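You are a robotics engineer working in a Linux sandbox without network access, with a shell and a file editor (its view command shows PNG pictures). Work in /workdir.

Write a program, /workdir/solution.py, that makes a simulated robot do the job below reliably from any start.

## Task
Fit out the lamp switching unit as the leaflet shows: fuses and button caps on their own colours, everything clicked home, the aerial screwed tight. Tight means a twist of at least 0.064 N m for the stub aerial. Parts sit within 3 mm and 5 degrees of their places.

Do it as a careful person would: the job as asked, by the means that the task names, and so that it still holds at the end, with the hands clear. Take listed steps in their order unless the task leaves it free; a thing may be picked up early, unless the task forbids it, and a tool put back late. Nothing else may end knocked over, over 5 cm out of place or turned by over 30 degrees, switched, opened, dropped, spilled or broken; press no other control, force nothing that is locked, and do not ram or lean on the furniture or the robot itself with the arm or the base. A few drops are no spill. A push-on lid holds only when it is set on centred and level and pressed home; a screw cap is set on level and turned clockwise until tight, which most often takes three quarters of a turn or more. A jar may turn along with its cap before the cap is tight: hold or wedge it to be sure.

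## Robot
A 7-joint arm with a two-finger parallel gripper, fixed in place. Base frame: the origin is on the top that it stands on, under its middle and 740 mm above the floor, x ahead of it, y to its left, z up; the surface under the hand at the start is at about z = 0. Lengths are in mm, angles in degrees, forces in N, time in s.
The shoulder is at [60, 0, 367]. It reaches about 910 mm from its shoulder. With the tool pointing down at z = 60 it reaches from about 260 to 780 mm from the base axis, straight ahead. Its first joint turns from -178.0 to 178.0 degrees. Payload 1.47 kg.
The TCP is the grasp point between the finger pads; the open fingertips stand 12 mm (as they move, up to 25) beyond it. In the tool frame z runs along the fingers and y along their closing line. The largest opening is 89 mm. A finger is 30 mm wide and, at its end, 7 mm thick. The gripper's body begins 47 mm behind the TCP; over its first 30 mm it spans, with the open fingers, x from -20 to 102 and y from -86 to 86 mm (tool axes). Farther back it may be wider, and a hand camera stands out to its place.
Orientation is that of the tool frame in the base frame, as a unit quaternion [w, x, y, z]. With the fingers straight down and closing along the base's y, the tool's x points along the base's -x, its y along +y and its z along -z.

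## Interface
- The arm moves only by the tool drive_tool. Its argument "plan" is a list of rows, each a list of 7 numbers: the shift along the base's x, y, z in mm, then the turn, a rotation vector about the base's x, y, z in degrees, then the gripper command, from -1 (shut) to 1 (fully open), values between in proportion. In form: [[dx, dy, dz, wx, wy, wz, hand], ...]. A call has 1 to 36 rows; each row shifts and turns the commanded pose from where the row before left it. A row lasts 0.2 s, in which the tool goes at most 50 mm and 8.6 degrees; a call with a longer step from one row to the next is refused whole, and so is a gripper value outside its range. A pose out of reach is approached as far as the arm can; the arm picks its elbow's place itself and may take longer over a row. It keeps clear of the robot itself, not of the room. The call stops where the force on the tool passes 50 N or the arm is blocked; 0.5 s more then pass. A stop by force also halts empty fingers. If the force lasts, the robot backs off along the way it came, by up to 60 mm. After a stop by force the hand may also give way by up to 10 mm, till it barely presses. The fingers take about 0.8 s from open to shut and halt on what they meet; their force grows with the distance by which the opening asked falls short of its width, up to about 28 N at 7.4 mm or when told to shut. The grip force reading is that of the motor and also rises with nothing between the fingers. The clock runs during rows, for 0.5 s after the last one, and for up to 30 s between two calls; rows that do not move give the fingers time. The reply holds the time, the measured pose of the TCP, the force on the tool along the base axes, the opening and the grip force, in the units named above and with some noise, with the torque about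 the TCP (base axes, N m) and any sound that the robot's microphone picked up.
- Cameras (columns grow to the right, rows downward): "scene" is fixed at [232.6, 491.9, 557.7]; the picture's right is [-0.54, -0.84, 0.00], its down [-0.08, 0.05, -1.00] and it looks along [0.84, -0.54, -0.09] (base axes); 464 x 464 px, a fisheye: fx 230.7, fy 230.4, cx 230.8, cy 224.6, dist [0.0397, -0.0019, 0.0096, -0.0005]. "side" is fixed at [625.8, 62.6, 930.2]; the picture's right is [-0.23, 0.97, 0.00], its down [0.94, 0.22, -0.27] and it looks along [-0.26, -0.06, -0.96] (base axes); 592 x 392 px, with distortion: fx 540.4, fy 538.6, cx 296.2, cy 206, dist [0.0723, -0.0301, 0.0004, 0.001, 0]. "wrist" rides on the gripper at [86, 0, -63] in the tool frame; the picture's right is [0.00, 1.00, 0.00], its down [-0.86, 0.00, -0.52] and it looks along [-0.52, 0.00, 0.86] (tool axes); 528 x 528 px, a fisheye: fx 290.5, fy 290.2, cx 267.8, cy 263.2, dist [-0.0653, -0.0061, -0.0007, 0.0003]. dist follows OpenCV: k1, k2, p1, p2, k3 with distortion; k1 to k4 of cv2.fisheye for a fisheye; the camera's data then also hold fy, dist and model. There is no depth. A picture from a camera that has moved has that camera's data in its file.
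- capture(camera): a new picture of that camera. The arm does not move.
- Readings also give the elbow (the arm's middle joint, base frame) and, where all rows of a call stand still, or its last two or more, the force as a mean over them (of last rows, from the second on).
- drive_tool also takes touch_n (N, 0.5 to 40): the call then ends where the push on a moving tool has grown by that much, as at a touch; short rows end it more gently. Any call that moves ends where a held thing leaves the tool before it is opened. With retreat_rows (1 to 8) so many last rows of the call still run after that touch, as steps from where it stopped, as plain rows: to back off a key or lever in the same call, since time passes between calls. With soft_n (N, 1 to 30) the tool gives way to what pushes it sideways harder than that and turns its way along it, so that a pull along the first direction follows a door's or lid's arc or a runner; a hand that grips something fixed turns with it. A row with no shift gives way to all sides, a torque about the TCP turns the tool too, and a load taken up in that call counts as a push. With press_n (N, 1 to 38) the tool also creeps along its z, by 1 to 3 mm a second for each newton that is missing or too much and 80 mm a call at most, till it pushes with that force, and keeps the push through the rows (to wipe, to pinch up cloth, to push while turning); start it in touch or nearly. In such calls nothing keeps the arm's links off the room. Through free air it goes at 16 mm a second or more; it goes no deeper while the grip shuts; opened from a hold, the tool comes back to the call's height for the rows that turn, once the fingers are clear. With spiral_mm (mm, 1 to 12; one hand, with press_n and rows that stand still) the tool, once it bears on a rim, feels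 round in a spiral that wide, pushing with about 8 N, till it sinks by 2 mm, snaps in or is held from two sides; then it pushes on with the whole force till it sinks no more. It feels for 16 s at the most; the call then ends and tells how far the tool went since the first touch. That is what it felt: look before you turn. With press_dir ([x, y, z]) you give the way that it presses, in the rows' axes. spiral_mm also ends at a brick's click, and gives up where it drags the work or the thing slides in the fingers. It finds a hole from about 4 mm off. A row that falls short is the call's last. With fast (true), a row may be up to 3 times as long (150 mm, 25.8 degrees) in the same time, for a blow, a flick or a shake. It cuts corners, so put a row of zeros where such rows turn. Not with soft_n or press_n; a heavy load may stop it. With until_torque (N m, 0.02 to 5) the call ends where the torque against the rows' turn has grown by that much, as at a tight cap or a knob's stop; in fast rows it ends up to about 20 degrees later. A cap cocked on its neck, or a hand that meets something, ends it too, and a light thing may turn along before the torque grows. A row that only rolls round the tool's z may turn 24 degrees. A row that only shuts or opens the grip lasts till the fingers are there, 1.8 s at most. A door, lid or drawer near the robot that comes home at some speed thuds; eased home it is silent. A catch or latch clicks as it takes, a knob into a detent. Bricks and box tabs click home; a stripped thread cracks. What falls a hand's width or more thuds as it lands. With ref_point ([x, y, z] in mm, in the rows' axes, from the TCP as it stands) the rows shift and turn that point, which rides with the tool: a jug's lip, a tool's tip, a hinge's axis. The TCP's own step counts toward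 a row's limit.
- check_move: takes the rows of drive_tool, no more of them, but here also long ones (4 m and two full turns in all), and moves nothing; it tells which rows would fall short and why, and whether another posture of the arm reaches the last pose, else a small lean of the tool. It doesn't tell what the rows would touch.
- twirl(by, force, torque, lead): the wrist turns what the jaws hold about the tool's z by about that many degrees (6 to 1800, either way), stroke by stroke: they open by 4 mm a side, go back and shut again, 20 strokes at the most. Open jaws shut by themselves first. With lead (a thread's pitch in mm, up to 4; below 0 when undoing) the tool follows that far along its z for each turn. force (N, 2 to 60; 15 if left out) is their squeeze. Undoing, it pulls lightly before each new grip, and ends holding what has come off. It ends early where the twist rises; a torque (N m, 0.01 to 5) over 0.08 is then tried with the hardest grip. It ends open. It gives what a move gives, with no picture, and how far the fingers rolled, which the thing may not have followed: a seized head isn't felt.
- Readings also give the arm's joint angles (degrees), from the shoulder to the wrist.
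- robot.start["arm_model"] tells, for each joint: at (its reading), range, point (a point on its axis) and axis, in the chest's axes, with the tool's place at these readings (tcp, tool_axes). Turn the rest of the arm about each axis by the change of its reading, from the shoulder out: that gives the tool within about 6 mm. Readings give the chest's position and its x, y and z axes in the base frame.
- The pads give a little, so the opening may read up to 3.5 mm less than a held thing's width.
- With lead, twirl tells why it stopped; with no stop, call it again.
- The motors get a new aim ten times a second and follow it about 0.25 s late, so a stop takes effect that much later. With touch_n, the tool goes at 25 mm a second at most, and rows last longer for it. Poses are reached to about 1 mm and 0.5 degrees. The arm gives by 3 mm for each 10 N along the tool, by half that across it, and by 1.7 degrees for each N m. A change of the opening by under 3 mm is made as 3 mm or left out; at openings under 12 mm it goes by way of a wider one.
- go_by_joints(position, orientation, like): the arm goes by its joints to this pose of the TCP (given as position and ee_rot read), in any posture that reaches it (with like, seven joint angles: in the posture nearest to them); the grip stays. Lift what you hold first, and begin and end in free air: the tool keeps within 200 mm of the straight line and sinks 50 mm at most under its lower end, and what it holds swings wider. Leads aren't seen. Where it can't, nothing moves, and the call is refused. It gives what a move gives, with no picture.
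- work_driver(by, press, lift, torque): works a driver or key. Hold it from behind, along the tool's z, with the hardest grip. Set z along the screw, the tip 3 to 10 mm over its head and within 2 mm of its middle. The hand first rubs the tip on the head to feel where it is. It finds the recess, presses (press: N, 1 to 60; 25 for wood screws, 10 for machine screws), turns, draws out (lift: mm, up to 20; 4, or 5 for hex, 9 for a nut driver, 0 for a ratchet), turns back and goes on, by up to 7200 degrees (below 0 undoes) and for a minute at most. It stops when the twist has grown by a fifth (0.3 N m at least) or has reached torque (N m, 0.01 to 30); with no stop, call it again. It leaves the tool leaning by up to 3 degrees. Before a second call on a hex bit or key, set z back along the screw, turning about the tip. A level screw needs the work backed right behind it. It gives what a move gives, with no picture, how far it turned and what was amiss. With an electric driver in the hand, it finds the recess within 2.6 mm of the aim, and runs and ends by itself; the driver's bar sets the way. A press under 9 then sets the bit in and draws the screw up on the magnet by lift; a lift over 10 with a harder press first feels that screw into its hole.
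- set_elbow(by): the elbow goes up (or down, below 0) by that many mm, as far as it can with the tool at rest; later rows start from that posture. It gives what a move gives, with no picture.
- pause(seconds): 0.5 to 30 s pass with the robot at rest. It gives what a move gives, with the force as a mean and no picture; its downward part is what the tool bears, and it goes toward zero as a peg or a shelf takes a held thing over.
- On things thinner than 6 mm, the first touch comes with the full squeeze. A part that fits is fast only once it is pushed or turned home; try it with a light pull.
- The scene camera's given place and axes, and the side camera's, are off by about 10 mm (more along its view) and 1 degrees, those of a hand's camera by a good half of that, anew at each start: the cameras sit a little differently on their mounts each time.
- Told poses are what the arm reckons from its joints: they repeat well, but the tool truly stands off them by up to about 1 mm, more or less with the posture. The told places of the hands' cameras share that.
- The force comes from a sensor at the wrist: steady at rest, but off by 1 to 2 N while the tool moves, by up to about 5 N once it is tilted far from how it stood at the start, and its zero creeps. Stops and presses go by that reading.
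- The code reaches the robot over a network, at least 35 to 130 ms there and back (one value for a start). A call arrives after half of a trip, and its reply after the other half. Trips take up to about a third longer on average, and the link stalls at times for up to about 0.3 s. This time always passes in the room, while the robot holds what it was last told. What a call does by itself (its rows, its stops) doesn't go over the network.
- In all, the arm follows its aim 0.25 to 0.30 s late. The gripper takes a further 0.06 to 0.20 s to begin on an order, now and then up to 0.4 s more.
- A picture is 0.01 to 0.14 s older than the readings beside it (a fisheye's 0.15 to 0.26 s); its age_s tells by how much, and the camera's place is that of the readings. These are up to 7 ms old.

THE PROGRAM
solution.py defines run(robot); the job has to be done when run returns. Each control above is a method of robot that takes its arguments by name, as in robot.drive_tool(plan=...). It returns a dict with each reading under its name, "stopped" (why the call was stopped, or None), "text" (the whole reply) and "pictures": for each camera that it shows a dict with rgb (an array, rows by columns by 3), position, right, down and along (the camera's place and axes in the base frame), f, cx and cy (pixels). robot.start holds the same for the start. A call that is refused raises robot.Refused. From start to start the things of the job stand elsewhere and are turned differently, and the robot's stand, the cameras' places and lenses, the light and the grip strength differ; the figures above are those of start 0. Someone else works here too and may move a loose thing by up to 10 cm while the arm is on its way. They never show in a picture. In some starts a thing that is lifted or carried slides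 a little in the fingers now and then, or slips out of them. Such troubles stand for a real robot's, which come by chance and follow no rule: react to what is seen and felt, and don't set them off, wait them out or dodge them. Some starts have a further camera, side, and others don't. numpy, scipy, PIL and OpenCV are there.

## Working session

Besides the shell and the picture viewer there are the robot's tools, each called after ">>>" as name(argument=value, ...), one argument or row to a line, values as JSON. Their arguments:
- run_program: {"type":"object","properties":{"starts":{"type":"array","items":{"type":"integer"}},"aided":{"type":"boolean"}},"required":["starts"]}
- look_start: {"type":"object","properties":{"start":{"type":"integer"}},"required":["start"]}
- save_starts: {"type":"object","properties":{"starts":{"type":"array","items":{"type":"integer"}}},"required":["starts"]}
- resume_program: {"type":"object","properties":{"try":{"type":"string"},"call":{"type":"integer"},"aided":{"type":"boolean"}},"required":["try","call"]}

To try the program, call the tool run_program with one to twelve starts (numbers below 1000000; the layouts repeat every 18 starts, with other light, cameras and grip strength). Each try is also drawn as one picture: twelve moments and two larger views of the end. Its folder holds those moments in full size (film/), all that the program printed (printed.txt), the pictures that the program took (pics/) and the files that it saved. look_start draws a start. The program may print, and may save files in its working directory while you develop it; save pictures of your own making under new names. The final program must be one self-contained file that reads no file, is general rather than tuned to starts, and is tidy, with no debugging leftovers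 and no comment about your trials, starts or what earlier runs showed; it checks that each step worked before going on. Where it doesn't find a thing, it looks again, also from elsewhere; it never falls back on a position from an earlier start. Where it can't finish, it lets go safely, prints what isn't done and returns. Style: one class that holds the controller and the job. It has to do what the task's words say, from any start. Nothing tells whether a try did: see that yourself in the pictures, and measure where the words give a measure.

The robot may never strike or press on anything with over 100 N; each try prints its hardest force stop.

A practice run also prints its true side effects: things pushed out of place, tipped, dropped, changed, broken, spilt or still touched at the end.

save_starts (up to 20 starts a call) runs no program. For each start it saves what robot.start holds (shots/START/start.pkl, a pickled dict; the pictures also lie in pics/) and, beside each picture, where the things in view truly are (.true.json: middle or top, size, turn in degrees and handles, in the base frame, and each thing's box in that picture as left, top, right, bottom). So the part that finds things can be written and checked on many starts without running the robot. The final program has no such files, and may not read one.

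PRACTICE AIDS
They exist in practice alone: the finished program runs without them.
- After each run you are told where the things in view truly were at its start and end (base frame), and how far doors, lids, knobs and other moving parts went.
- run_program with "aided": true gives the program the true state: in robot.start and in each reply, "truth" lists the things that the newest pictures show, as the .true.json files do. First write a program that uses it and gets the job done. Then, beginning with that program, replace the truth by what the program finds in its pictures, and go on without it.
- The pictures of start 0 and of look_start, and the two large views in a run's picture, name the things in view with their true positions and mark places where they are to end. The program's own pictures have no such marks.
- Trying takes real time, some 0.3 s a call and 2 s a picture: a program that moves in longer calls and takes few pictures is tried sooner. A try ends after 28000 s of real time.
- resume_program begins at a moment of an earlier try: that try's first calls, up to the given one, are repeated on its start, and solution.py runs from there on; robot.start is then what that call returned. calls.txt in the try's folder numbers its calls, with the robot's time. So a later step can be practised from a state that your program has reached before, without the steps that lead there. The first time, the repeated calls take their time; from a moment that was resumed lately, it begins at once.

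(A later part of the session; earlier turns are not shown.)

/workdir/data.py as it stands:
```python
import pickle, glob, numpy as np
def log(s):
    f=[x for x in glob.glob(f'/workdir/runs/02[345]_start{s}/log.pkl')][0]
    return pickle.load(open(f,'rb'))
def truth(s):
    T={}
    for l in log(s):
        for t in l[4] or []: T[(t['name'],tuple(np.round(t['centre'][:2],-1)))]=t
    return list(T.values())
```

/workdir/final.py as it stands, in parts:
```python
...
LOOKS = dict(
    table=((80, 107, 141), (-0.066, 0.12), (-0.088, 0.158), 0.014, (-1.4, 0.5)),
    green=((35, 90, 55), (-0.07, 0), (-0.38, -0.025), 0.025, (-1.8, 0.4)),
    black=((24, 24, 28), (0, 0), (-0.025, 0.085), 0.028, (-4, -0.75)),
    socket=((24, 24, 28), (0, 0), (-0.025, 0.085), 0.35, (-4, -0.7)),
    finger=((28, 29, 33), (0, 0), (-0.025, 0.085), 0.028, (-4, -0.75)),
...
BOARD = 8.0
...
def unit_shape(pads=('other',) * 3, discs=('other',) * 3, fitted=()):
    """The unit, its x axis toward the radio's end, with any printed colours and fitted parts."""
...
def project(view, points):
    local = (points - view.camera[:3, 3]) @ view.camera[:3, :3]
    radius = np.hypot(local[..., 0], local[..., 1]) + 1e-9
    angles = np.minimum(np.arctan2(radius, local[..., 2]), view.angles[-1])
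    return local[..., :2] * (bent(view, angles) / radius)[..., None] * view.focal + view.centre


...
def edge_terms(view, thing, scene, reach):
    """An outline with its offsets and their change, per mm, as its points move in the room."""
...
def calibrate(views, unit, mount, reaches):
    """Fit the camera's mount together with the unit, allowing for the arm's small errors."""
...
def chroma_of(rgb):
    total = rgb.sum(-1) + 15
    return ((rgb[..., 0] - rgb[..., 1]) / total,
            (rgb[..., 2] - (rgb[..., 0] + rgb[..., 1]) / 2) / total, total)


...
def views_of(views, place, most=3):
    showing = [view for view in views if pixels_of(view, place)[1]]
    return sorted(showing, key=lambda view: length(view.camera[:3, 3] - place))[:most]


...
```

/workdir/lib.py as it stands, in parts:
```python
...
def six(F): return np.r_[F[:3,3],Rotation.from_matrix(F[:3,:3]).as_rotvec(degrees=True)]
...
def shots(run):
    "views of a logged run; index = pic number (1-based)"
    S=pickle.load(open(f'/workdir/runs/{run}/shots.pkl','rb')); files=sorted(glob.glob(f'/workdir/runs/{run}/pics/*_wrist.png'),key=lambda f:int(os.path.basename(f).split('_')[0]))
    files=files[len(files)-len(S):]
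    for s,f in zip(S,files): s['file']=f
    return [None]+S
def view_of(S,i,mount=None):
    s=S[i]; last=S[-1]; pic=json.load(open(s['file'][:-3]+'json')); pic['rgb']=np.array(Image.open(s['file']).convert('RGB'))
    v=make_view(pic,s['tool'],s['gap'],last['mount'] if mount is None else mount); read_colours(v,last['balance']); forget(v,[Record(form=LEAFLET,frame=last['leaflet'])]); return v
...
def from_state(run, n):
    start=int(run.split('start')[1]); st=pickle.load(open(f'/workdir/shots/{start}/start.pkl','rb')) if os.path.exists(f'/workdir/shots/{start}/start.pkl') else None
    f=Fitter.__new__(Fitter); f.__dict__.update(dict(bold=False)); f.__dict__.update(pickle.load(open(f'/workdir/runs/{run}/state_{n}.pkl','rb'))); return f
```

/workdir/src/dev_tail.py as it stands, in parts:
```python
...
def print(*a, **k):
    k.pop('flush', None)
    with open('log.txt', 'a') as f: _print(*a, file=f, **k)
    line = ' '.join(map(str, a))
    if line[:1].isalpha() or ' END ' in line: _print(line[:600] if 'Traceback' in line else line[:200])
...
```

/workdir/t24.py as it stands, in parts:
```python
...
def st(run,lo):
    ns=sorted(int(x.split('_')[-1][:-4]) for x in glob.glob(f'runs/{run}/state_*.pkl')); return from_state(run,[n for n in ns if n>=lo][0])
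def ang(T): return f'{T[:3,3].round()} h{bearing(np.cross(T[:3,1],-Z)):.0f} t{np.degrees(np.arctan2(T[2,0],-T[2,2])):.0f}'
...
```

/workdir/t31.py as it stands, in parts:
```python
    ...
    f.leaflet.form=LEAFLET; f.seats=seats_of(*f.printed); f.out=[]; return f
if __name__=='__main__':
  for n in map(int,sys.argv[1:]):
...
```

```bash
cd /workdir; cat lg.sh t21.py lib.py; head -c 5000 runs/040_start126/log.txt; echo ......; head -c 4000 runs/040_start129/log.txt
```

```text
#!/bin/sh
# lg.sh run from to [width]
grep -v -e REFUSED -e "^ *trace" -e "heard: snap$" -e 'unit True' runs/$1/log.txt | sed -e 's/; the commanded pose is now the measured one//' -e 's/  */ /g' -e 's/\[ /[/g' | cut -c1-${4:-200} | sed -n "$2,$3p"
from lib import *
# t21.py run half k pic:x,y,z ...
S=shots(sys.argv[1]); half=int(sys.argv[2]); k=int(sys.argv[3]); ims=[]
for a in sys.argv[4:]:
    n,_,p=a.partition(':'); v=view_of(S,int(n))
    im=crop(v,np.array([float(x) for x in p.split(',')]),half,k) if p else cv2.resize(v.rgb.clip(0,255).astype(np.uint8),(2*half*k,)*2,interpolation=cv2.INTER_AREA)
    o=np.zeros((2*half*k,2*half*k,3),np.uint8); o[:im.shape[0],:im.shape[1]]=im; cv2.putText(o,n,(4,18),0,.6,(255,255,0),2); ims.append(o)
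w=max(1,1300//(2*half*k))
while len(ims)%w and len(ims)>w: ims.append(ims[0]*0)
Image.fromarray(np.vstack([np.hstack(ims[i:i+w]) for i in range(0,len(ims),w)])).save('tmp/v.png')
import glob,sys
from data import *
from tools import sheet
import os
for f in os.environ.get('PARTS','a_geom b_models c_edges d_find e_grips f_job').split(): exec(compile(open(f'/workdir/src/{f}.py').read(),f,'exec'))
np.set_printoptions(precision=2,suppress=True,linewidth=170)
def six(F): return np.r_[F[:3,3],Rotation.from_matrix(F[:3,:3]).as_rotvec(degrees=True)]
def dots(view,lines,k=3,box=None):
    im=cv2.resize(view.rgb.clip(0,255).astype(np.uint8),None,fx=k,fy=k,interpolation=cv2.INTER_CUBIC)
    for l in lines:
        if l is None: continue
        for p in l.pixels: cv2.circle(im,tuple(np.round(((p+.5)*k-.5)*8).astype(int)),7,(0,255,255),-1,cv2.LINE_AA,3)
    if box: x,y,w,h=[int(v*k) for v in box]; im=im[max(0,y):y+h,max(0,x):x+w]
    return im
def true_part(t):
    n=t['name'].split(); R=spin(Z,t.get('yaw',0))
    if n[-1]=='fuse': kind,col,R='fuse',n[0],R@spin(X,t['tilt'])
    elif n[-1]=='cap': kind,col='cap',n[0]; R=R@spin(X,t['tilt'])
    elif n[0]=='relay': kind,col,R='relay','blue',R@spin(X,t['tilt'])
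    elif n[0]=='radio': kind,col='radio','red'; R=R@spin(X,t['tilt'])
    elif n[-1]=='aerial': kind,col,R='aerial','brass',R@spin(Z,90)@spin(X,t['tilt'])
    else: return None
    form=part_shape(kind,col); mid=(form.corners.min(0)+form.corners.max(0))/2
    F=pose(R,t['centre']-R@mid)
    if t['centre'][2]<12 and not(kind=='fuse' and t['centre'][2]>4): F[2,3]-=carry(F,form.corners)[:,2].min()
    return Record(kind=kind,colour=col,form=form,frame=F,name=t['name'])
import json
from PIL import Image
def shots(run):
    "views of a logged run; index = pic number (1-based)"
    S=pickle.load(open(f'/workdir/runs/{run}/shots.pkl','rb')); files=sorted(glob.glob(f'/workdir/runs/{run}/pics/*_wrist.png'),key=lambda f:int(os.path.basename(f).split('_')[0]))
    files=files[len(files)-len(S):]
    for s,f in zip(S,files): s['file']=f
    return [None]+S
def view_of(S,i,mount=None):
    s=S[i]; last=S[-1]; pic=json.load(open(s['file'][:-3]+'json')); pic['rgb']=np.array(Image.open(s['file']).convert('RGB'))
    v=make_view(pic,s['tool'],s['gap'],last['mount'] if mount is None else mount); read_colours(v,last['balance']); forget(v,[Record(form=LEAFLET,frame=last['leaflet'])]); return v
def crop(v,place,half,k,lines=()):
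    c=project(v,place); return dots(v,lines,k,(c[0]-half,c[1]-half,2*half,2*half))
def from_state(run, n):
    start=int(run.split('start')[1]); st=pickle.load(open(f'/workdir/shots/{start}/start.pkl','rb')) if os.path.exists(f'/workdir/shots/{start}/start.pkl') else None
    f=Fitter.__new__(Fitter); f.__dict__.update(dict(bold=False)); f.__dict__.update(pickle.load(open(f'/workdir/runs/{run}/state_{n}.pkl','rb'))); return f
#13 t16/36 survey 6 unit [ 307.3 -125.5   48.1] leaflet [639.6 121.4 -55.6]
#24 t37/68 study (('purple', 'red', 'yellow'), ('blue', 'white', 'orange')) mount [-2.53, 0.88, 4.87, -0.33, -0.99, 1.11] unit [ 309.7 -130.5   -0.3   -0.     0.    46.3] leaflet [650.9 110.9 -58. ]
      racrac[ 651.9 -268.1    6.5] up[-0.  0.  1.] m0.46 s0.44 | blucap[385.4  78.7   6.5] up[-0. -0.  1.] m0.52 s0.87 | whicap[221.2  79.6   6.5] up[ 0. -0.  1.] m0.45 s0.79 | blucap[ 560.  -158.4    6.5] up[0. 0. 1.] m0.34 s0.36 | oracap[240.8 201.7  10. ] up[ 0.  1. -0.] m0.34 s0.70 | blurel[307.8 130.3  14. ] up[-1.  0. -0.] m0.22 s0.59 | blurel[237.5 -28.9  10.5] up[-0.  1. -0.] m0.21 s0.82 | redrad[ 659.3 -152.7    6. ] up[-0.  0.  1.] m0.17 s0.91 | redfus[ 556.3 -233.8    2.6] up[-0.  1. -0.] m0.16 s0.45 | purfus[ 514.7 -114.     2.6] up[0. 1. 0.] m0.15 s0.48
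      pic11 stock: blurel[ 564.5 -146.4   10.5] up[ 0.  1. -0.] m0.41 s0.74 | purfus[ 515.  -108.6    2.6] up[-0.  1.  0.] m0.42 s0.73 | braaer[ 505.1 -252.3    6. ] up[ 0.   1.  -0.1] m0.42 s0.95 | redfus[ 566.8 -231.6    2.6] up[ 0.  1. -0.] m0.55 s0.71 | yelfus[510.9 -31.8   2.6] up[ 0.  1. -0.] m0.21 s0.87
#28 t48/78 FOUND purfus[ 515.  -108.6    2.6] up[-0.  1.  0.] m0.42 s0.73  []
purple fuse: it is not where it was
      pic13 unit True sup0.80 agree0.58 [  2.2 -10.8  -1.6] 0.04
#36 t62/93 follow unit True [ 319.  -136.4   46.3]
      pic14 stock: blurel[ 560.6 -141.1   10.5] up[0. 1. 0.] m0.23 s0.65 | purfus[ 511.6 -102.7    2.6] up[-0.  1.  0.] m0.42 s0.60 | yelfus[508.2 -27.5   2.6] up[-0.  1.  0.] m0.16 s0.74 | braaer[ 500.6 -245.6    6. ] up[-0.   1.  -0.1] m0.32 s0.92 | redfus[ 562.2 -225.3    2.6] up[-0.  1. -0.] m0.31 s0.80
      pic16 stock: blurel[ 552.4 -142.6   10.5] up[-0.  1. -0.] m0.29 s0.68 | purfus[ 503.9 -105.5    2.6] up[-0.  1.  0.] m0.40 s0.76 | yelfus[500.6 -29.8   2.6] up[-0.  1. -0.] m0.19 s0.74 | redfus[ 555.1 -226.7    2.6] up[ 0.  1. -0.] m0.37 s0.81
#43 t72/107 FOUND purfus[ 503.9 -105.5    2.6] up[-0.  1.  0.] m0.40 s0.76  []
purple fuse: it is not where it was
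      pic18 unit True sup0.81 agree0.57 [ 1.  -0.8  0.5] -0.05
#48 t81/120 follow unit True [ 320.3 -136.3   46.3]
      pic19 stock: purfus[ 503.9 -113.     2.6] up[0. 1. 0.] m0.46 s0.71 | blurel[ 552.2 -156.    17.5] up[ 0.  0. -1.] m0.20 s0.45 | braaer[522.6 -37.1   6. ] up[-0.   1.  -0.1] m0.47 s0.43
#51 t87/125 FOUND purfus[ 503.9 -113.     2.6] up[0. 1. 0.] m0.46 s0.71  []
#54 t93/132 pick pic20 purfus[ 506.4 -115.     2.6] up[0. 1. 0.] m0.45 s0.86 CARRY tot2.4 [ 505. -116.   26.] h-135 t0 gap31 q [-17.  24.   2. 131.  -3.  25. 123.]
      gap 18.9 hold-planned [-0.   0.4  0. ] [-0.  -0.  -0.9]
#73 t132/167 put down purfus[ 410.  -280.     2.6] up[0. 1. 0.] m1.00 s1.00
      pic22 stock: braaer[ 507.1 -256.7    6. ] up[-0.   1.  -0.1] m0.53 s0.75 | purfus[ 411.9 -286.6    2.6] up[ 0.  1. -0.] m0.44 s0.72
#77 t138/172 FOUND purfus[ 411.9 -286.6    2.6] up[ 0.  1. -0.] m0.44 s0.72  []
purple fuse: it is not where it was
      pic24 unit True sup0.79 agree0.56 [-0.9  1.3 -0.9] -0.09
#86 t152/186 follow unit True [ 318.7 -136.    46.2]
      pic25 stock: braaer[ 505.2 -251.8    6. ] up[ 0.   1.  -0.1] m0.62 s0.82
      pic26 unit True sup0.67 agree0.43 [ 2.3 -2.4 -0.3] 0.00
      pic26 stock: blurel[ 567.1 -153.6   10.5] up[-0.  1.  0.] m0.37 s0.83 | braaer[ 508.6 -257.9    6. ] up[ 0.   1.  -0.1] m0.45 s0.76 | redfus[ 569.6 -237.     2.6] up[-0.  1. -0.] m0.52 s0.76 | redrad[ 670.5 -157.4    6. ] up[-0. -0.  1.] m0.31 s0.78 | purfus[ 413.4 -287.2    2.6] up[ 0.  1. -0.] m0.44 s0.69 | blucap[398.6  66.5   6.5] up[ 0. -0.  1.] m0.67 s0.94 | yelfus[515.  -40.7   2.6] up[-0.  1.  0.] m0.28 s0.84
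#91 t159/194 search pic26 [ 453. -321.  168.] h-35 t0
      pic27 stock: braaer[ 499.6 -251.5    6. ] up[ 0.   1.  -0.1] m0.52 s0.74 | purfus[ 404.3 -280.4    2.6] up[0. 1. 0.] m0.41 s0.66
      pic29 stock: braaer[ 495.3 -256.5    6. ] up[ 0.   1.  -0.1] m0.44 s0.81 | purfus[ 400.4 -286.2    2.6] up[ 0.  1. -0.] m0.42 s0.78
#97 t172/208 FOUND purfus[ 400.4 -286.2    2.6] up[ 0.  1. -0.] m0.42 s0.78  []
purple fuse: it is not where it was
      pic31 unit True sup0.81 agree0.56 [-2.1  2.1  0.2] 0.01
#104 t185/219 follow unit True [ 319.  -136.1   46.2]
      pic32 stock: purfus[ 405.6 -291.2    2.6] up[-0.  1. -0.] m0.44 s0.72 | whicap[ 283.8 -269.2   10. ] up[-0.  1.  0.] m0.21 s0.46
#107 t189/223 FOUND purfus[ 405.6 -291.2    2.6] up[-0.  1. -0.] m0.44 s0.72  []
#111 t195/229 pick pic33 purfus[ 406.5 -290.4    2.6] up[-0.  1. -0.] m0.49 s0.73 direct tot6.7 [ 417. -273.   25.] h-122 t59 gap31 q [ -9.  41.   0. 113. -57.  71. 155.]
      gap 18.9 hold-planned [-0.  -0.2  0. ] [-0.1  0.  -0. ]
      pic34 unit True sup0.79 agree0.50 [-3.7 -2.  -2. ] 0.22
      pic35 unit True sup0.60 agree0.35 [ 0.1 -0.2  0.2] -0.06
      inhand sup0.61 shift [-1.9 -0.5] True mid [ 267.3 -205.4   31.2] moved [ 0.  -0.  -0.4] []
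#128 t224/254 insert purple fuse [ 284. -221.   44.] h-44 t-31 lean [0.  0.5] short ......
#12 t17/27 survey 6 unit [ 433.9 -229.3  -48.8] leaflet [ 647.6 -117.5  -43. ]
#22 t36/65 study (('purple', 'red', 'yellow'), ('blue', 'white', 'orange')) mount [3.22, 1.09, 1.7, -0.08, 0.05, -0.19] unit [ 436.7 -227.3    0.    -0.1    0.1  -48.6] leaflet [ 653.1 -113.9  -43. ]
      racrac[ 623.2 -441.3    6.5] up[0. 0. 1.] m0.65 s0.45 | whicap[ 280.5 -261.2    6.5] up[-0. -0.  1.] m0.67 s0.79 | blucap[337.3  56.2   6.5] up[0. 0. 1.] m0.66 s0.90 | braaer[ 605.6 -359.8    6. ] up[-0.   1.  -0.1] m0.53 s0.88 | redfus[ 647.1 -331.5    2.6] up[-0.  1. -0.] m0.45 s0.78 | blurel[214.6 -13.7  10.5] up[-0.  1. -0.] m0.43 s0.89 | blurel[ 212.9 -179.    10.5] up[ 0.  1. -0.] m0.42 s0.89 | blurel[ 116.2 -166.2   10.5] up[0. 1. 0.] m0.36 s0.74 | oracap[279.5 -44.5   6.5] up[-0.  0.  1.] m0.31 s0.88 | redfus[ 487.  -581.     2.6] up[-0.  1. -0.] m0.21 s0.66
      pic11 stock: redrad[ 486.1 -587.9    6. ] up[ 0. -0.  1.] m0.42 s1.00 | purfus[ 705.1 -508.     2.6] up[-0.  1. -0.] m0.51 s0.52 | redfus[ 648.9 -333.     2.6] up[0. 1. 0.] m0.37 s0.73
#26 t46/73 search pic11 [ 535. -575.  176.] h-47 t20
      pic12 stock: purfus[ 704.9 -506.     2.6] up[0. 1. 0.] m0.55 s0.79
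#28 t49/78 FOUND purfus[ 704.9 -506.     2.6] up[0. 1. 0.] m0.55 s0.79  []
#32 t62/102 pick pic13 purfus[ 705.  -505.9    2.6] up[0. 1. 0.] m0.59 s0.78 CARRY tot8.5 [ 698. -506.   28.] h-2 t48 gap33 q [-59.  71.  26.  64.  40.  21. -89.]
      gap 19.7 hold-planned [ 0.  -0.3 -0. ] [ 0.5 -0.  -1. ]
#54 t107/148 put down purfus[ 260.  -350.     2.5] up[-0.  1.  0.] m1.00 s1.00
      pic15 stock: purfus[ 260.3 -351.3    2.6] up[ 0.  1. -0.] m0.44 s0.72
#58 t112/154 FOUND purfus[ 260.3 -351.3    2.6] up[ 0.  1. -0.] m0.44 s0.72  []
#64 t121/163 pick pic16 purfus[ 262.2 -352.2    2.6] up[-0.  1. -0.] m0.48 s0.79 direct tot5.8 [ 265. -374.   25.] h98 t59 gap31 q [ -80.   76.   22.   49.   -4.  115. -159.]
      gap 18.9 hold-planned [-0.   0.3  0. ] [0.2 0.  0.2]
      pic17 unit True sup0.80 agree0.54 [-0.   0.5 -0.4] -0.17
      pic18 unit True sup0.77 agree0.49 [-0.1 -0.2  0.4] 0.02
      inhand sup0.71 shift [0.4 0. ] True mid [ 376.2 -170.6   34.9] moved [-0.  0.  0.] []
#83 t153/191 insert purple fuse [ 359. -186.   49.] h-139 t-31 lean [-0.   0.5] short 0 q [-47.  21.   4. 146.  76.  31.  24.]
   #100 drive_tool heard: snap
      push 1.2:0.2 3.3:0.1 3.9:2.0 4.4:3.1 5.3:4.3 5.8:5.3 5.7:6.2 6.1:8.4 7.3:8.6 7.8:10.3 8.0:10.7 8.6:13.0 12.4:7.1 12.8:8.4 13.0:11.1 13.0:10.9 13.2:14.0 side [-0.3 -0. ] F [-1.9 -0.7]
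      in: tool-mouth [ 0.  -0.3 -9.6] unit z 0.1 fast True
      pic19 unit True sup0.79 agree0.53 [-0.  -0.3  0.1] 0.08
#114 t192/235 gauge pic19 purple fuse rise 0.3 fast True ['0.90*0.91', '0.90*0.91', '0.42*0.88', '0.29*0.70', '0.17*0.49', '0.18*0.47'] []
      pic20 stock: braaer[ 605.3 -359.8    6. ] up[-0.   1.  -0.1] m0.62 s0.65 | redfus[ 646.4 -331.3    2.6] up[-0.  1.  0.] m0.50 s0.76
#118 t197/240 FOUND redfus[ 646.4 -331.3    2.6] up[-0.  1.  0.] m0.50 s0.76  []
#123 t206/249 pick pic21 redfus[ 647.5 -331.2    2.6] up[-0.  1.  0.] m0.57 s0.96 direct tot4.9 [ 628. -341.   25.] h28 t59 gap31 q [ -49.   53.   -1.   92.   81.   58. -138.]
      gap 18.9 hold-planned [ 0.  -0.3 -0. ] [-0.1 -0.  -0. ]
      pic22 unit True sup0.77 agree0.52 [-0.2  0.4 -0.1] 0.17
      pic23 unit True sup0.72 agree0.49 [-0.  -0.2  0.2] -0.01
      inhand sup0.56 shift [-0.  0.] True mid [ 414.2 -214.5   34.3] moved [0. 0. 0.] []
#135 t231/271 insert red fuse [ 397. -230.   49.] h-138 t-31 lean [0.  0.5] short 0 q [-43.  27.  -0. 136.  67.  34.  32.]
   #153 drive_tool heard: snap
      push 2.2:0.1 3.4:0.0 4.0:0.5 5.3:2.9 6.0:3.8 6.4:4.4 6.8:6.6 7.1:7.7 8.0:8.4 8.3:9.4 8.9:10.0 9.1:12.3 9.4:13.7 12.4:7.0 13.4:8.6 13.4:9.0 13.6:11.5 13.8:14.4 side [0.4 0. ] F [-1.3  0.1]
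      in: tool-mouth [-0.2  0.  -9.5] unit z 0.4 fast True
      pic24 unit True sup0.79 agree0.50 [ 0.2 -0.  -0.2] -0.10
#168 t272/317 gauge pic24 red fuse rise -0.0 fast True ['0.81*0.68', '0.81*0.68', '0.46*0.6
```

```bash
cd /workdir && python t21.py 040_start126 160 1 1 2 3 4 5 6 7 8 9 10 11 12 && cp tmp/v.png tmp/v1.png && python t21.py 040_start129 160 1 1 2 3 4 5 6 7 8 9 10 11 12; grep -n "yel\|aer" runs/040_start129/log.txt | head -30 | cut -c1-300
```

```text
2:#22 t36/65 study (('purple', 'red', 'yellow'), ('blue', 'white', 'orange')) mount [3.22, 1.09, 1.7, -0.08, 0.05, -0.19] unit [ 436.7 -227.3    0.    -0.1    0.1  -48.6] leaflet [ 653.1 -113.9  -43. ]
3:      racrac[ 623.2 -441.3    6.5] up[0. 0. 1.] m0.65 s0.45 | whicap[ 280.5 -261.2    6.5] up[-0. -0.  1.] m0.67 s0.79 | blucap[337.3  56.2   6.5] up[0. 0. 1.] m0.66 s0.90 | braaer[ 605.6 -359.8    6. ] up[-0.   1.  -0.1] m0.53 s0.88 | redfus[ 647.1 -331.5    2.6] up[-0.  1. -0.] m0.45 s0.78 | blu
24:      pic20 stock: braaer[ 605.3 -359.8    6. ] up[-0.   1.  -0.1] m0.62 s0.65 | redfus[ 646.4 -331.3    2.6] up[-0.  1.  0.] m0.50 s0.76
37:      pic25 stock: braaer[ 607.1 -357.8    6. ] up[ 0.   1.  -0.1] m0.59 s0.78
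43:      pic28 stock: braaer[ 606.1 -359.6    6. ] up[ 0.   1.  -0.1] m0.59 s0.77 | whicap[ 480.1 -451.3    6.5] up[-0.  0.  1.] m0.53 s0.31 | oracap[281.6 -44.7   6.5] up[0. 0. 1.] m0.43 s0.88 | whicap[ 470.5 -858.5    6.5] up[ 0. -0.  1.] m0.38 s0.00
46:      pic29 stock: braaer[ 606.5 -360.5    6. ] up[-0.   1.  -0.1] m0.62 s0.83 | whicap[ 478.9 -452.    10. ] up[-0.  1. -0.] m0.58 s0.48 | whicap[ 282.6 -260.9    6.5] up[0. 0. 1.] m0.67 s0.73
50:      pic31 stock: blucap[335.9  57.1   6.5] up[ 0. -0.  1.] m0.63 s0.88 | braaer[ 602.3 -353.8    6. ] up[-0.   1.  -0.1] m0.37 s0.00
54:      pic33 stock: whicap[ 279.  -262.5    6.5] up[0. 0. 1.] m0.63 s0.59 | braaer[ 605.  -361.7    6. ] up[ 0.   1.  -0.1] m0.37 s0.89
65:      pic37 stock: braaer[ 607.2 -356.5    6. ] up[ 0.   1.  -0.1] m0.51 s0.79 | whicap[ 454.2 -316.6   22.5] up[-0. -0.  1.] m0.68 s0.04 | whicap[ 283.7 -257.9    6.5] up[-0.  0.  1.] m0.62 s0.73 | blucap[ 222.9 -181.6    6.5] up[-0. -0.  1.] m0.51 s0.77 | whicap[ 233.2 -611.3    6.5] up[-0.  0.
67:yellow fuse: it is not to be found
70:      pic39 stock: braaer[ 605.5 -360.1    6. ] up[ 0.   1.  -0.1] m0.57 s0.76
73:      pic41 stock: braaer[ 606.1 -360.2    6. ] up[-0.   1.  -0.1] m0.60 s0.85 | redrad[ 484.2 -587.8    6. ] up[0. 0. 1.] m0.29 s0.83 | whicap[ 476.7 -453.4   10. ] up[-0.  1. -0.] m0.16 s0.49
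79:      pic43 stock: blurel[ 215.  -181.5   10.5] up[ 0.  1. -0.] m0.33 s0.82 | blurel[ 119.5 -168.8   10.5] up[ 0.  1. -0.] m0.36 s0.97 | whicap[ 281.8 -262.2    6.5] up[0. 0. 1.] m0.68 s0.64 | braaer[ 608.2 -362.5    6. ] up[ 0.   1.  -0.1] m0.51 s0.82 | blurel[217.6 -18.   10.5] up[-0.  1.  0.] 
81:      pic44 stock: blucap[336.4  56.5   6.5] up[-0. -0.  1.] m0.47 s0.86 | braaer[ 604.2 -356.6    6. ] up[ 0.   1.  -0.1] m0.38 s0.86
83:      pic45 stock: blurel[ 212.6 -178.9   10.5] up[0. 1. 0.] m0.45 s0.78 | blurel[ 109.9 -165.7   10.5] up[-0.  1. -0.] m0.36 s0.55 | whicap[ 281.8 -259.9    6.5] up[-0. -0.  1.] m0.71 s0.79 | braaer[ 606.8 -355.4    6. ] up[-0.   1.  -0.1] m0.35 s0.95
87:      pic47 stock: braaer[ 606.5 -357.5    6. ] up[ 0.   1.  -0.1] m0.43 s0.79
90:      pic48 stock: braaer[ 605.8 -359.3    6. ] up[-0.   1.  -0.1] m0.61 s0.84 | redrad[ 484.7 -587.6    6. ] up[0. 0. 1.] m0.20 s0.59
100:yellow fuse: it is not to be found
103:      pic54 stock: braaer[ 604.  -361.1    6. ] up[-0.   1.  -0.1] m0.61 s0.77
106:      pic56 stock: braaer[ 605.6 -360.5    6. ] up[ 0.   1.  -0.1] m0.59 s0.81 | redrad[ 483.6 -588.3    6. ] up[0. 0. 1.] m0.29 s0.86 | whicap[ 476.3 -453.6   10. ] up[-0.  1. -0.] m0.15 s0.54 | whicap[ 915.1 -415.1    6.5] up[-0.  0.  1.] m0.39 s0.00
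112:      pic58 stock: blurel[ 214.  -179.6   10.5] up[0. 1. 0.] m0.31 s0.88 | blurel[ 117.8 -167.    10.5] up[ 0.  1. -0.] m0.35 s0.97 | whicap[ 281.8 -260.5    6.5] up[-0.  0.  1.] m0.70 s0.66 | braaer[ 608.  -360.4    6. ] up[ 0.   1.  -0.1] m0.52 s0.81 | redrad[ 486.7 -588.7    6. ] up[-0.  0.  
114:      pic59 stock: braaer[ 603.1 -360.1    6. ] up[ 0.   1.  -0.1] m0.39 s0.77
116:      pic60 stock: blurel[ 213.1 -179.1   10.5] up[0. 1. 0.] m0.43 s0.82 | blurel[ 110.8 -165.2   10.5] up[0. 1. 0.] m0.42 s0.60 | whicap[ 282.4 -260.6    6.5] up[0. 0. 1.] m0.71 s0.79 | braaer[ 608.9 -357.9    6. ] up[-0.   1.  -0.1] m0.34 s0.92
120:      pic62 stock: braaer[ 606.1 -358.7    6. ] up[ 0.   1.  -0.1] m0.54 s0.92
124:      pic64 stock: braaer[ 608.4 -357.4    6. ] up[-0.   1.  -0.1] m0.57 s0.94
126:      pic65 stock: blurel[ 117.2 -167.9   10.5] up[ 0.  1. -0.] m0.40 s0.78 | blurel[215.8 -15.7  10.5] up[-0.  1. -0.] m0.49 s0.95 | blurel[ 214.6 -181.2   10.5] up[ 0.  1. -0.] m0.40 s0.93 | whicap[ 284.7 -263.9    6.5] up[-0. -0.  1.] m0.71 s0.80 | oracap[282.1 -45.8   6.5] up[-0.  0.  1.] m0
128:      pic66 stock: redrad[ 487.7 -588.5    6. ] up[-0.  0.  1.] m0.33 s0.92 | yelfus[ 476.7 -453.8    2.6] up[-0.  1. -0.] m0.50 s0.60
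131:yellow fuse: it is not to be found
135:      pic70 stock: braaer[ 606.5 -359.6    6. ] up[ 0.   1.  -0.1] m0.60 s0.79
137:      pic71 stock: braaer[ 605.8 -359.7    6. ] up[ 0.   1.  -0.1] m0.61 s0.81 | redrad[ 484.2 -587.1    6. ] up[0. 0. 1.] m0.29 s0.83 | whicap[ 908.7 -410.3   10. ] up[-0.  1.  0.] m0.27 s0.00
```

View /workdir/tmp/v1.png

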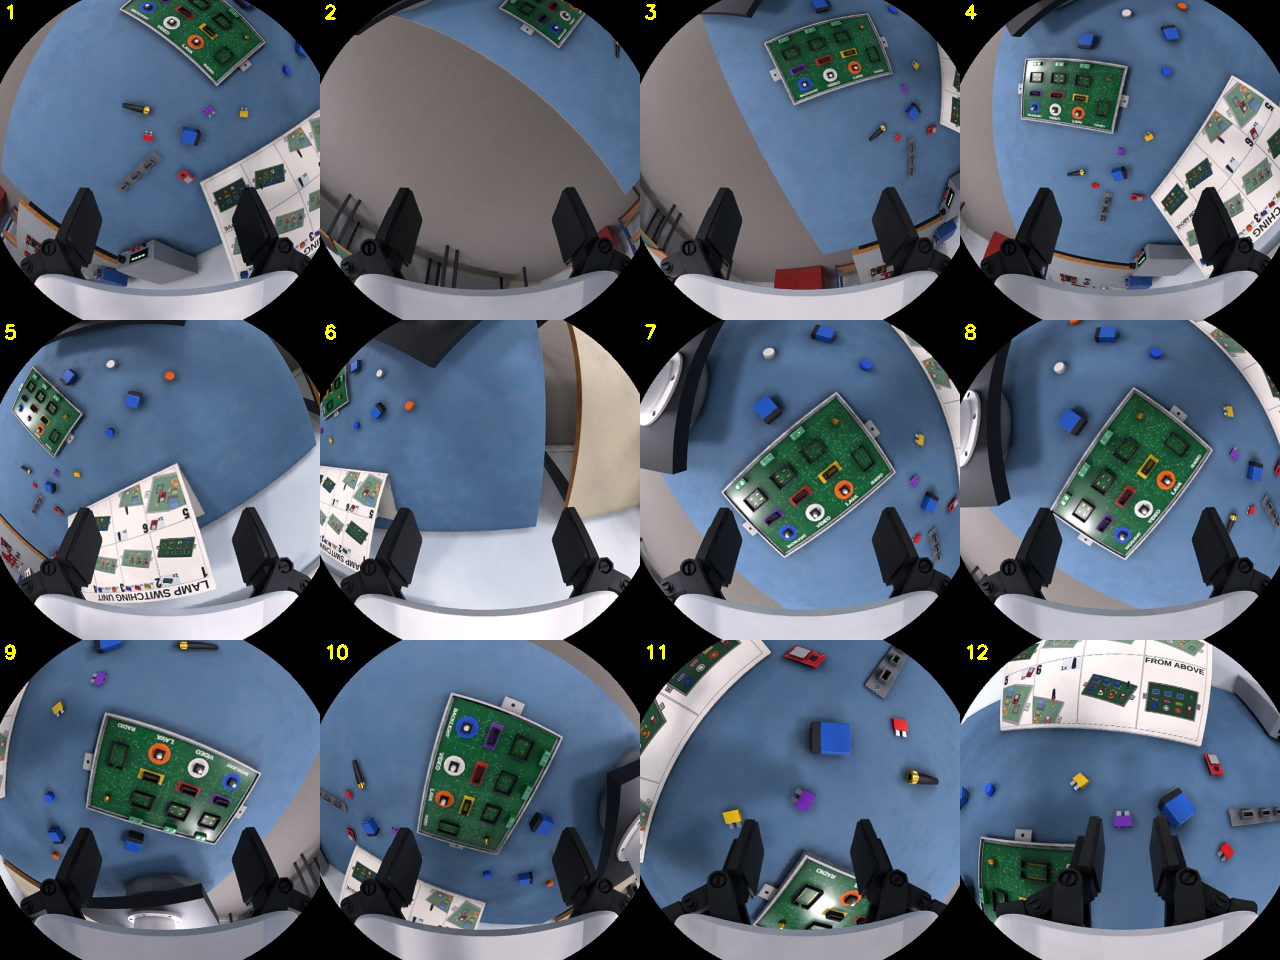

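```bash
cd /workdir && cat > t47.py <<'EOF'
from lib import *
# replay of the calibration of a run
def load(run):
    S=shots(run); f=from_state(run, sorted(int(x.split('_')[-1][:-4]) for x in glob.glob(f'runs/{run}/state_*.pkl'))[0])
    n=[i for i in range(1,len(S)) if np.allclose(S[i]['mount'],np.eye(4))]
    sv=[i for i in n if S[i]['unit'] is None]; cl=[i for i in n if i not in sv]
    views=[view_of(S,i,np.eye(4)) for i in sv]; close=[view_of(S,i,np.eye(4)) for i in cl]
    unit=Record(form=unit_shape(*f.printed),frame=S[cl[0]]['unit'])
    return S,f,views,close,unit
def supports(vs,unit):
    out=[]
    for v in vs:
        l=edge_terms(v,unit,[unit,v.hand],2); out.append(np.mean(l.weights*(abs(l.offsets)<1)))
    return np.array(out)
if __name__=='__main__':
  for run in sys.argv[1:]:
    S,f,views,close,unit=load(run)
    place=unit.frame[:3,3]+BOARD*Z; vs=close+views_of(views,place)
    m=np.eye(4)
    for rs in ((12,8,5,3,2,2),(12,8,5,3,2,2),(20,14,10,8,5,3,2,2)):
        m=calibrate(vs,unit,m,rs); print(run,six(m),six(unit.frame),supports(vs,unit))
EOF
python t47.py 040_start126 040_start129
```

```text
040_start126 [-2.4   1.02  4.93 -0.32 -1.01  1.08] [ 309.72 -130.67   -0.27   -0.04    0.04   46.31] [0.55 0.44 0.04 0.07 0.16 0.27 0.22]
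040_start126 [-1.44  6.71  6.94 -0.29 -0.7  -0.11] [ 313.14 -136.52   -0.52   -0.03    0.04   47.53] [0.86 0.89 0.79 0.76 0.73 0.6  0.71]
040_start126 [-1.44  6.68  7.15 -0.28 -0.69 -0.13] [ 313.14 -136.5    -0.73   -0.03    0.05   47.56] [0.86 0.88 0.79 0.77 0.73 0.6  0.69]
040_start129 [ 3.22  1.09  1.7  -0.08  0.05 -0.19] [ 436.69 -227.26    0.01   -0.1     0.12  -48.58] [0.78 0.85 0.78 0.74 0.77 0.79 0.77]
040_start129 [ 3.25  1.2   1.68 -0.06  0.05 -0.19] [ 436.66 -227.26    0.     -0.14    0.15  -48.59] [0.78 0.85 0.79 0.75 0.77 0.8  0.77]
040_start129 [ 3.29  1.24  1.67 -0.06  0.04 -0.19] [ 436.65 -227.27    0.     -0.16    0.16  -48.59] [0.78 0.85 0.79 0.74 0.78 0.81 0.76]
```

```bash
cd /workdir && python t21.py 040_start129 40 4 11:475,-453,3 28:475,-453,3 29:475,-453,3 41:475,-453,3 56:475,-453,3 66:475,-453,3 67:475,-453,3 3:475,-453,3
```

```text
(no output)
```

View /workdir/tmp/v.png

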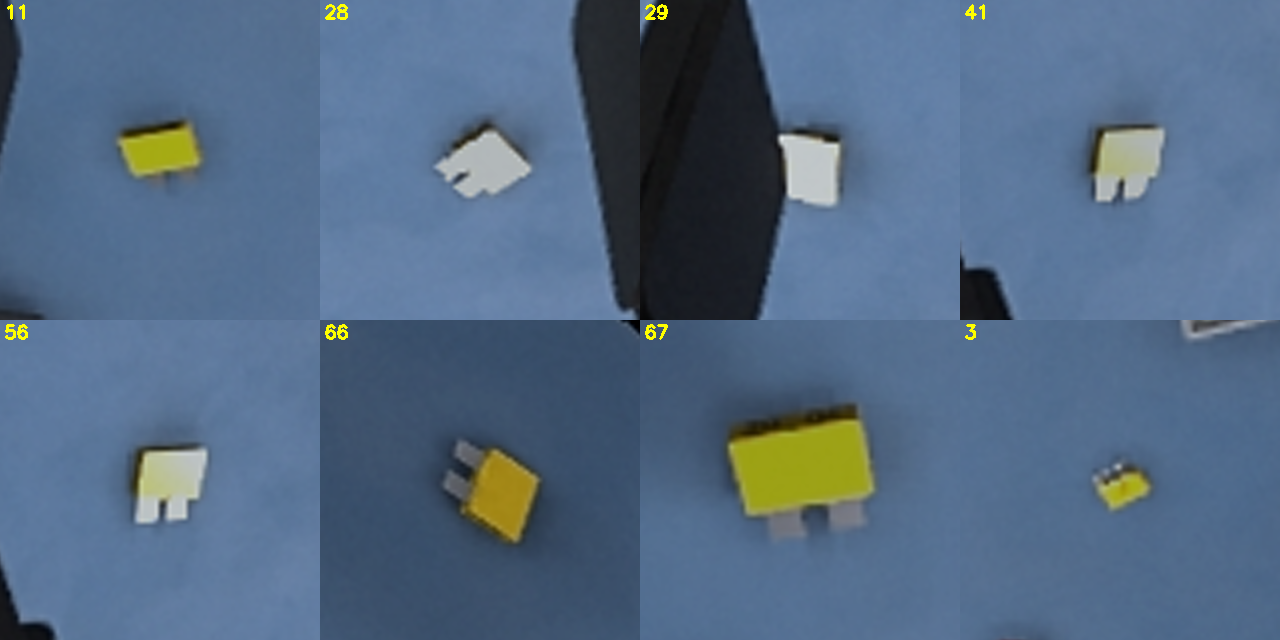

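```bash
cd /workdir && cat > t48.py <<'EOF'
from lib import *
S=shots('040_start129'); print(S[-1]['balance'])
for n in (3,11,28,41,66,67):
    v=view_of(S,n); c=np.round(project(v,np.array([475,-453,5.]))).astype(int)
    if n==67: c+=np.array([0,-3])
    print(n,'raw',v.raw[c[1],c[0]],'rgb',v.rgb[c[1],c[0]],np.array(chroma_of(v.rgb[c[1],c[0]])),'bench raw',v.raw[c[1]+30,c[0]], {m:float(v.suits[i][c[1],c[0]]) for i,m in enumerate(LOOKS) if v.suits[i][c[1],c[0]]>.05}, 'max',v.raw.max((0,1)))
EOF
python t48.py; ls runs | tr '\n' ' '; ls shots | tr '\n' ' '
```

```text
[0.98 1.01 1.02]
3 raw [234 214  21] rgb [155.53 146.84  14.58] [  0.03  -0.41 331.95] bench raw [121 156 203] {'yellow': 0.076904296875} max [255 255 255]
11 raw [255 251  90] rgb [166.35 169.04  61.32] [ -0.01  -0.26 411.71] bench raw [128 163 210] {} max [255 255 255]
28 raw [255 254 254] rgb [178.67 183.72 185.86] [ -0.01   0.01 563.25] bench raw [147 180 229] {'white': 0.947265625, 'grey': 0.95654296875, 'metal': 0.97216796875, 'rack': 0.9501953125} max [255 255 255]
41 raw [254 255 196] rgb [173.81 180.13 140.07] [ -0.01  -0.07 509.01] bench raw [145 177 224] {'brass': 0.2021484375} max [255 255 255]
66 raw [240 193  34] rgb [163.62 135.84  24.21] [  0.08  -0.37 338.67] bench raw [ 92 115 152] {'yellow': 0.64599609375, 'brass': 0.5068359375} max [255 255 255]
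67 raw [254 255  33] rgb [156.73 162.44  21.27] [ -0.02  -0.39 355.44] bench raw [139 179 230] {} max [255 255 255]
002_start0 004_start0 005_start0 006_start0 007_start0 008_start0 009_start0 010_start0 011_start0 012_start0 013_start0 014_start0 015_start0 015_start1 015_start10 015_start11 015_start2 015_start3 015_start4 015_start5 015_start6 015_start7 015_start8 015_start9 016_start0 017_start0 018_start0 019_start0 020_start0 021_start0 022_start0 023_start0 023_start1 024_start2 024_start3 024_start4 024_start5 024_start6 024_start7 024_start8 024_start9 025_start10 025_start11 025_start12 025_start13 025_start14 025_start15 025_start16 025_start17 026_start0 027_start0 028_start0 028_start2 029_start0 030_start2 031_start0 032_start1 032_start13 032_start14 032_start16 032_start17 032_start3 032_start4 032_start5 032_start6 032_start7 032_start8 032_start9 033_start1 033_start16 034_start0 034_start11 034_start4 034_start8 035_start14 035_start17 035_start38 035_start39 035_start4 035_start43 035_start48 035_start5 035_start6 035_start9 036_start13 036_start17 036_start3 036_start39 036_start43 036_start7 037_start54 037_start55 037_start56 037_start57 037_start61 037_start62 037_start64 037_start65 037_start66 037_start69 038_start112 038_start113 038_start114 038_start115 038_start117 038_start121 038_start122 038_start123 038_start124 038_start125 039_start122 040_start126 040_start127 040_start128 040_start129 040_start134 040_start136 040_start137 040_start138 040_start140 040_start141 0 1 10 1003 11 12 123456 13 14 15 16 17 18 19 2 20 21 3 32 36 37 4 5 50 5007 6 7 77777 8 9 
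```

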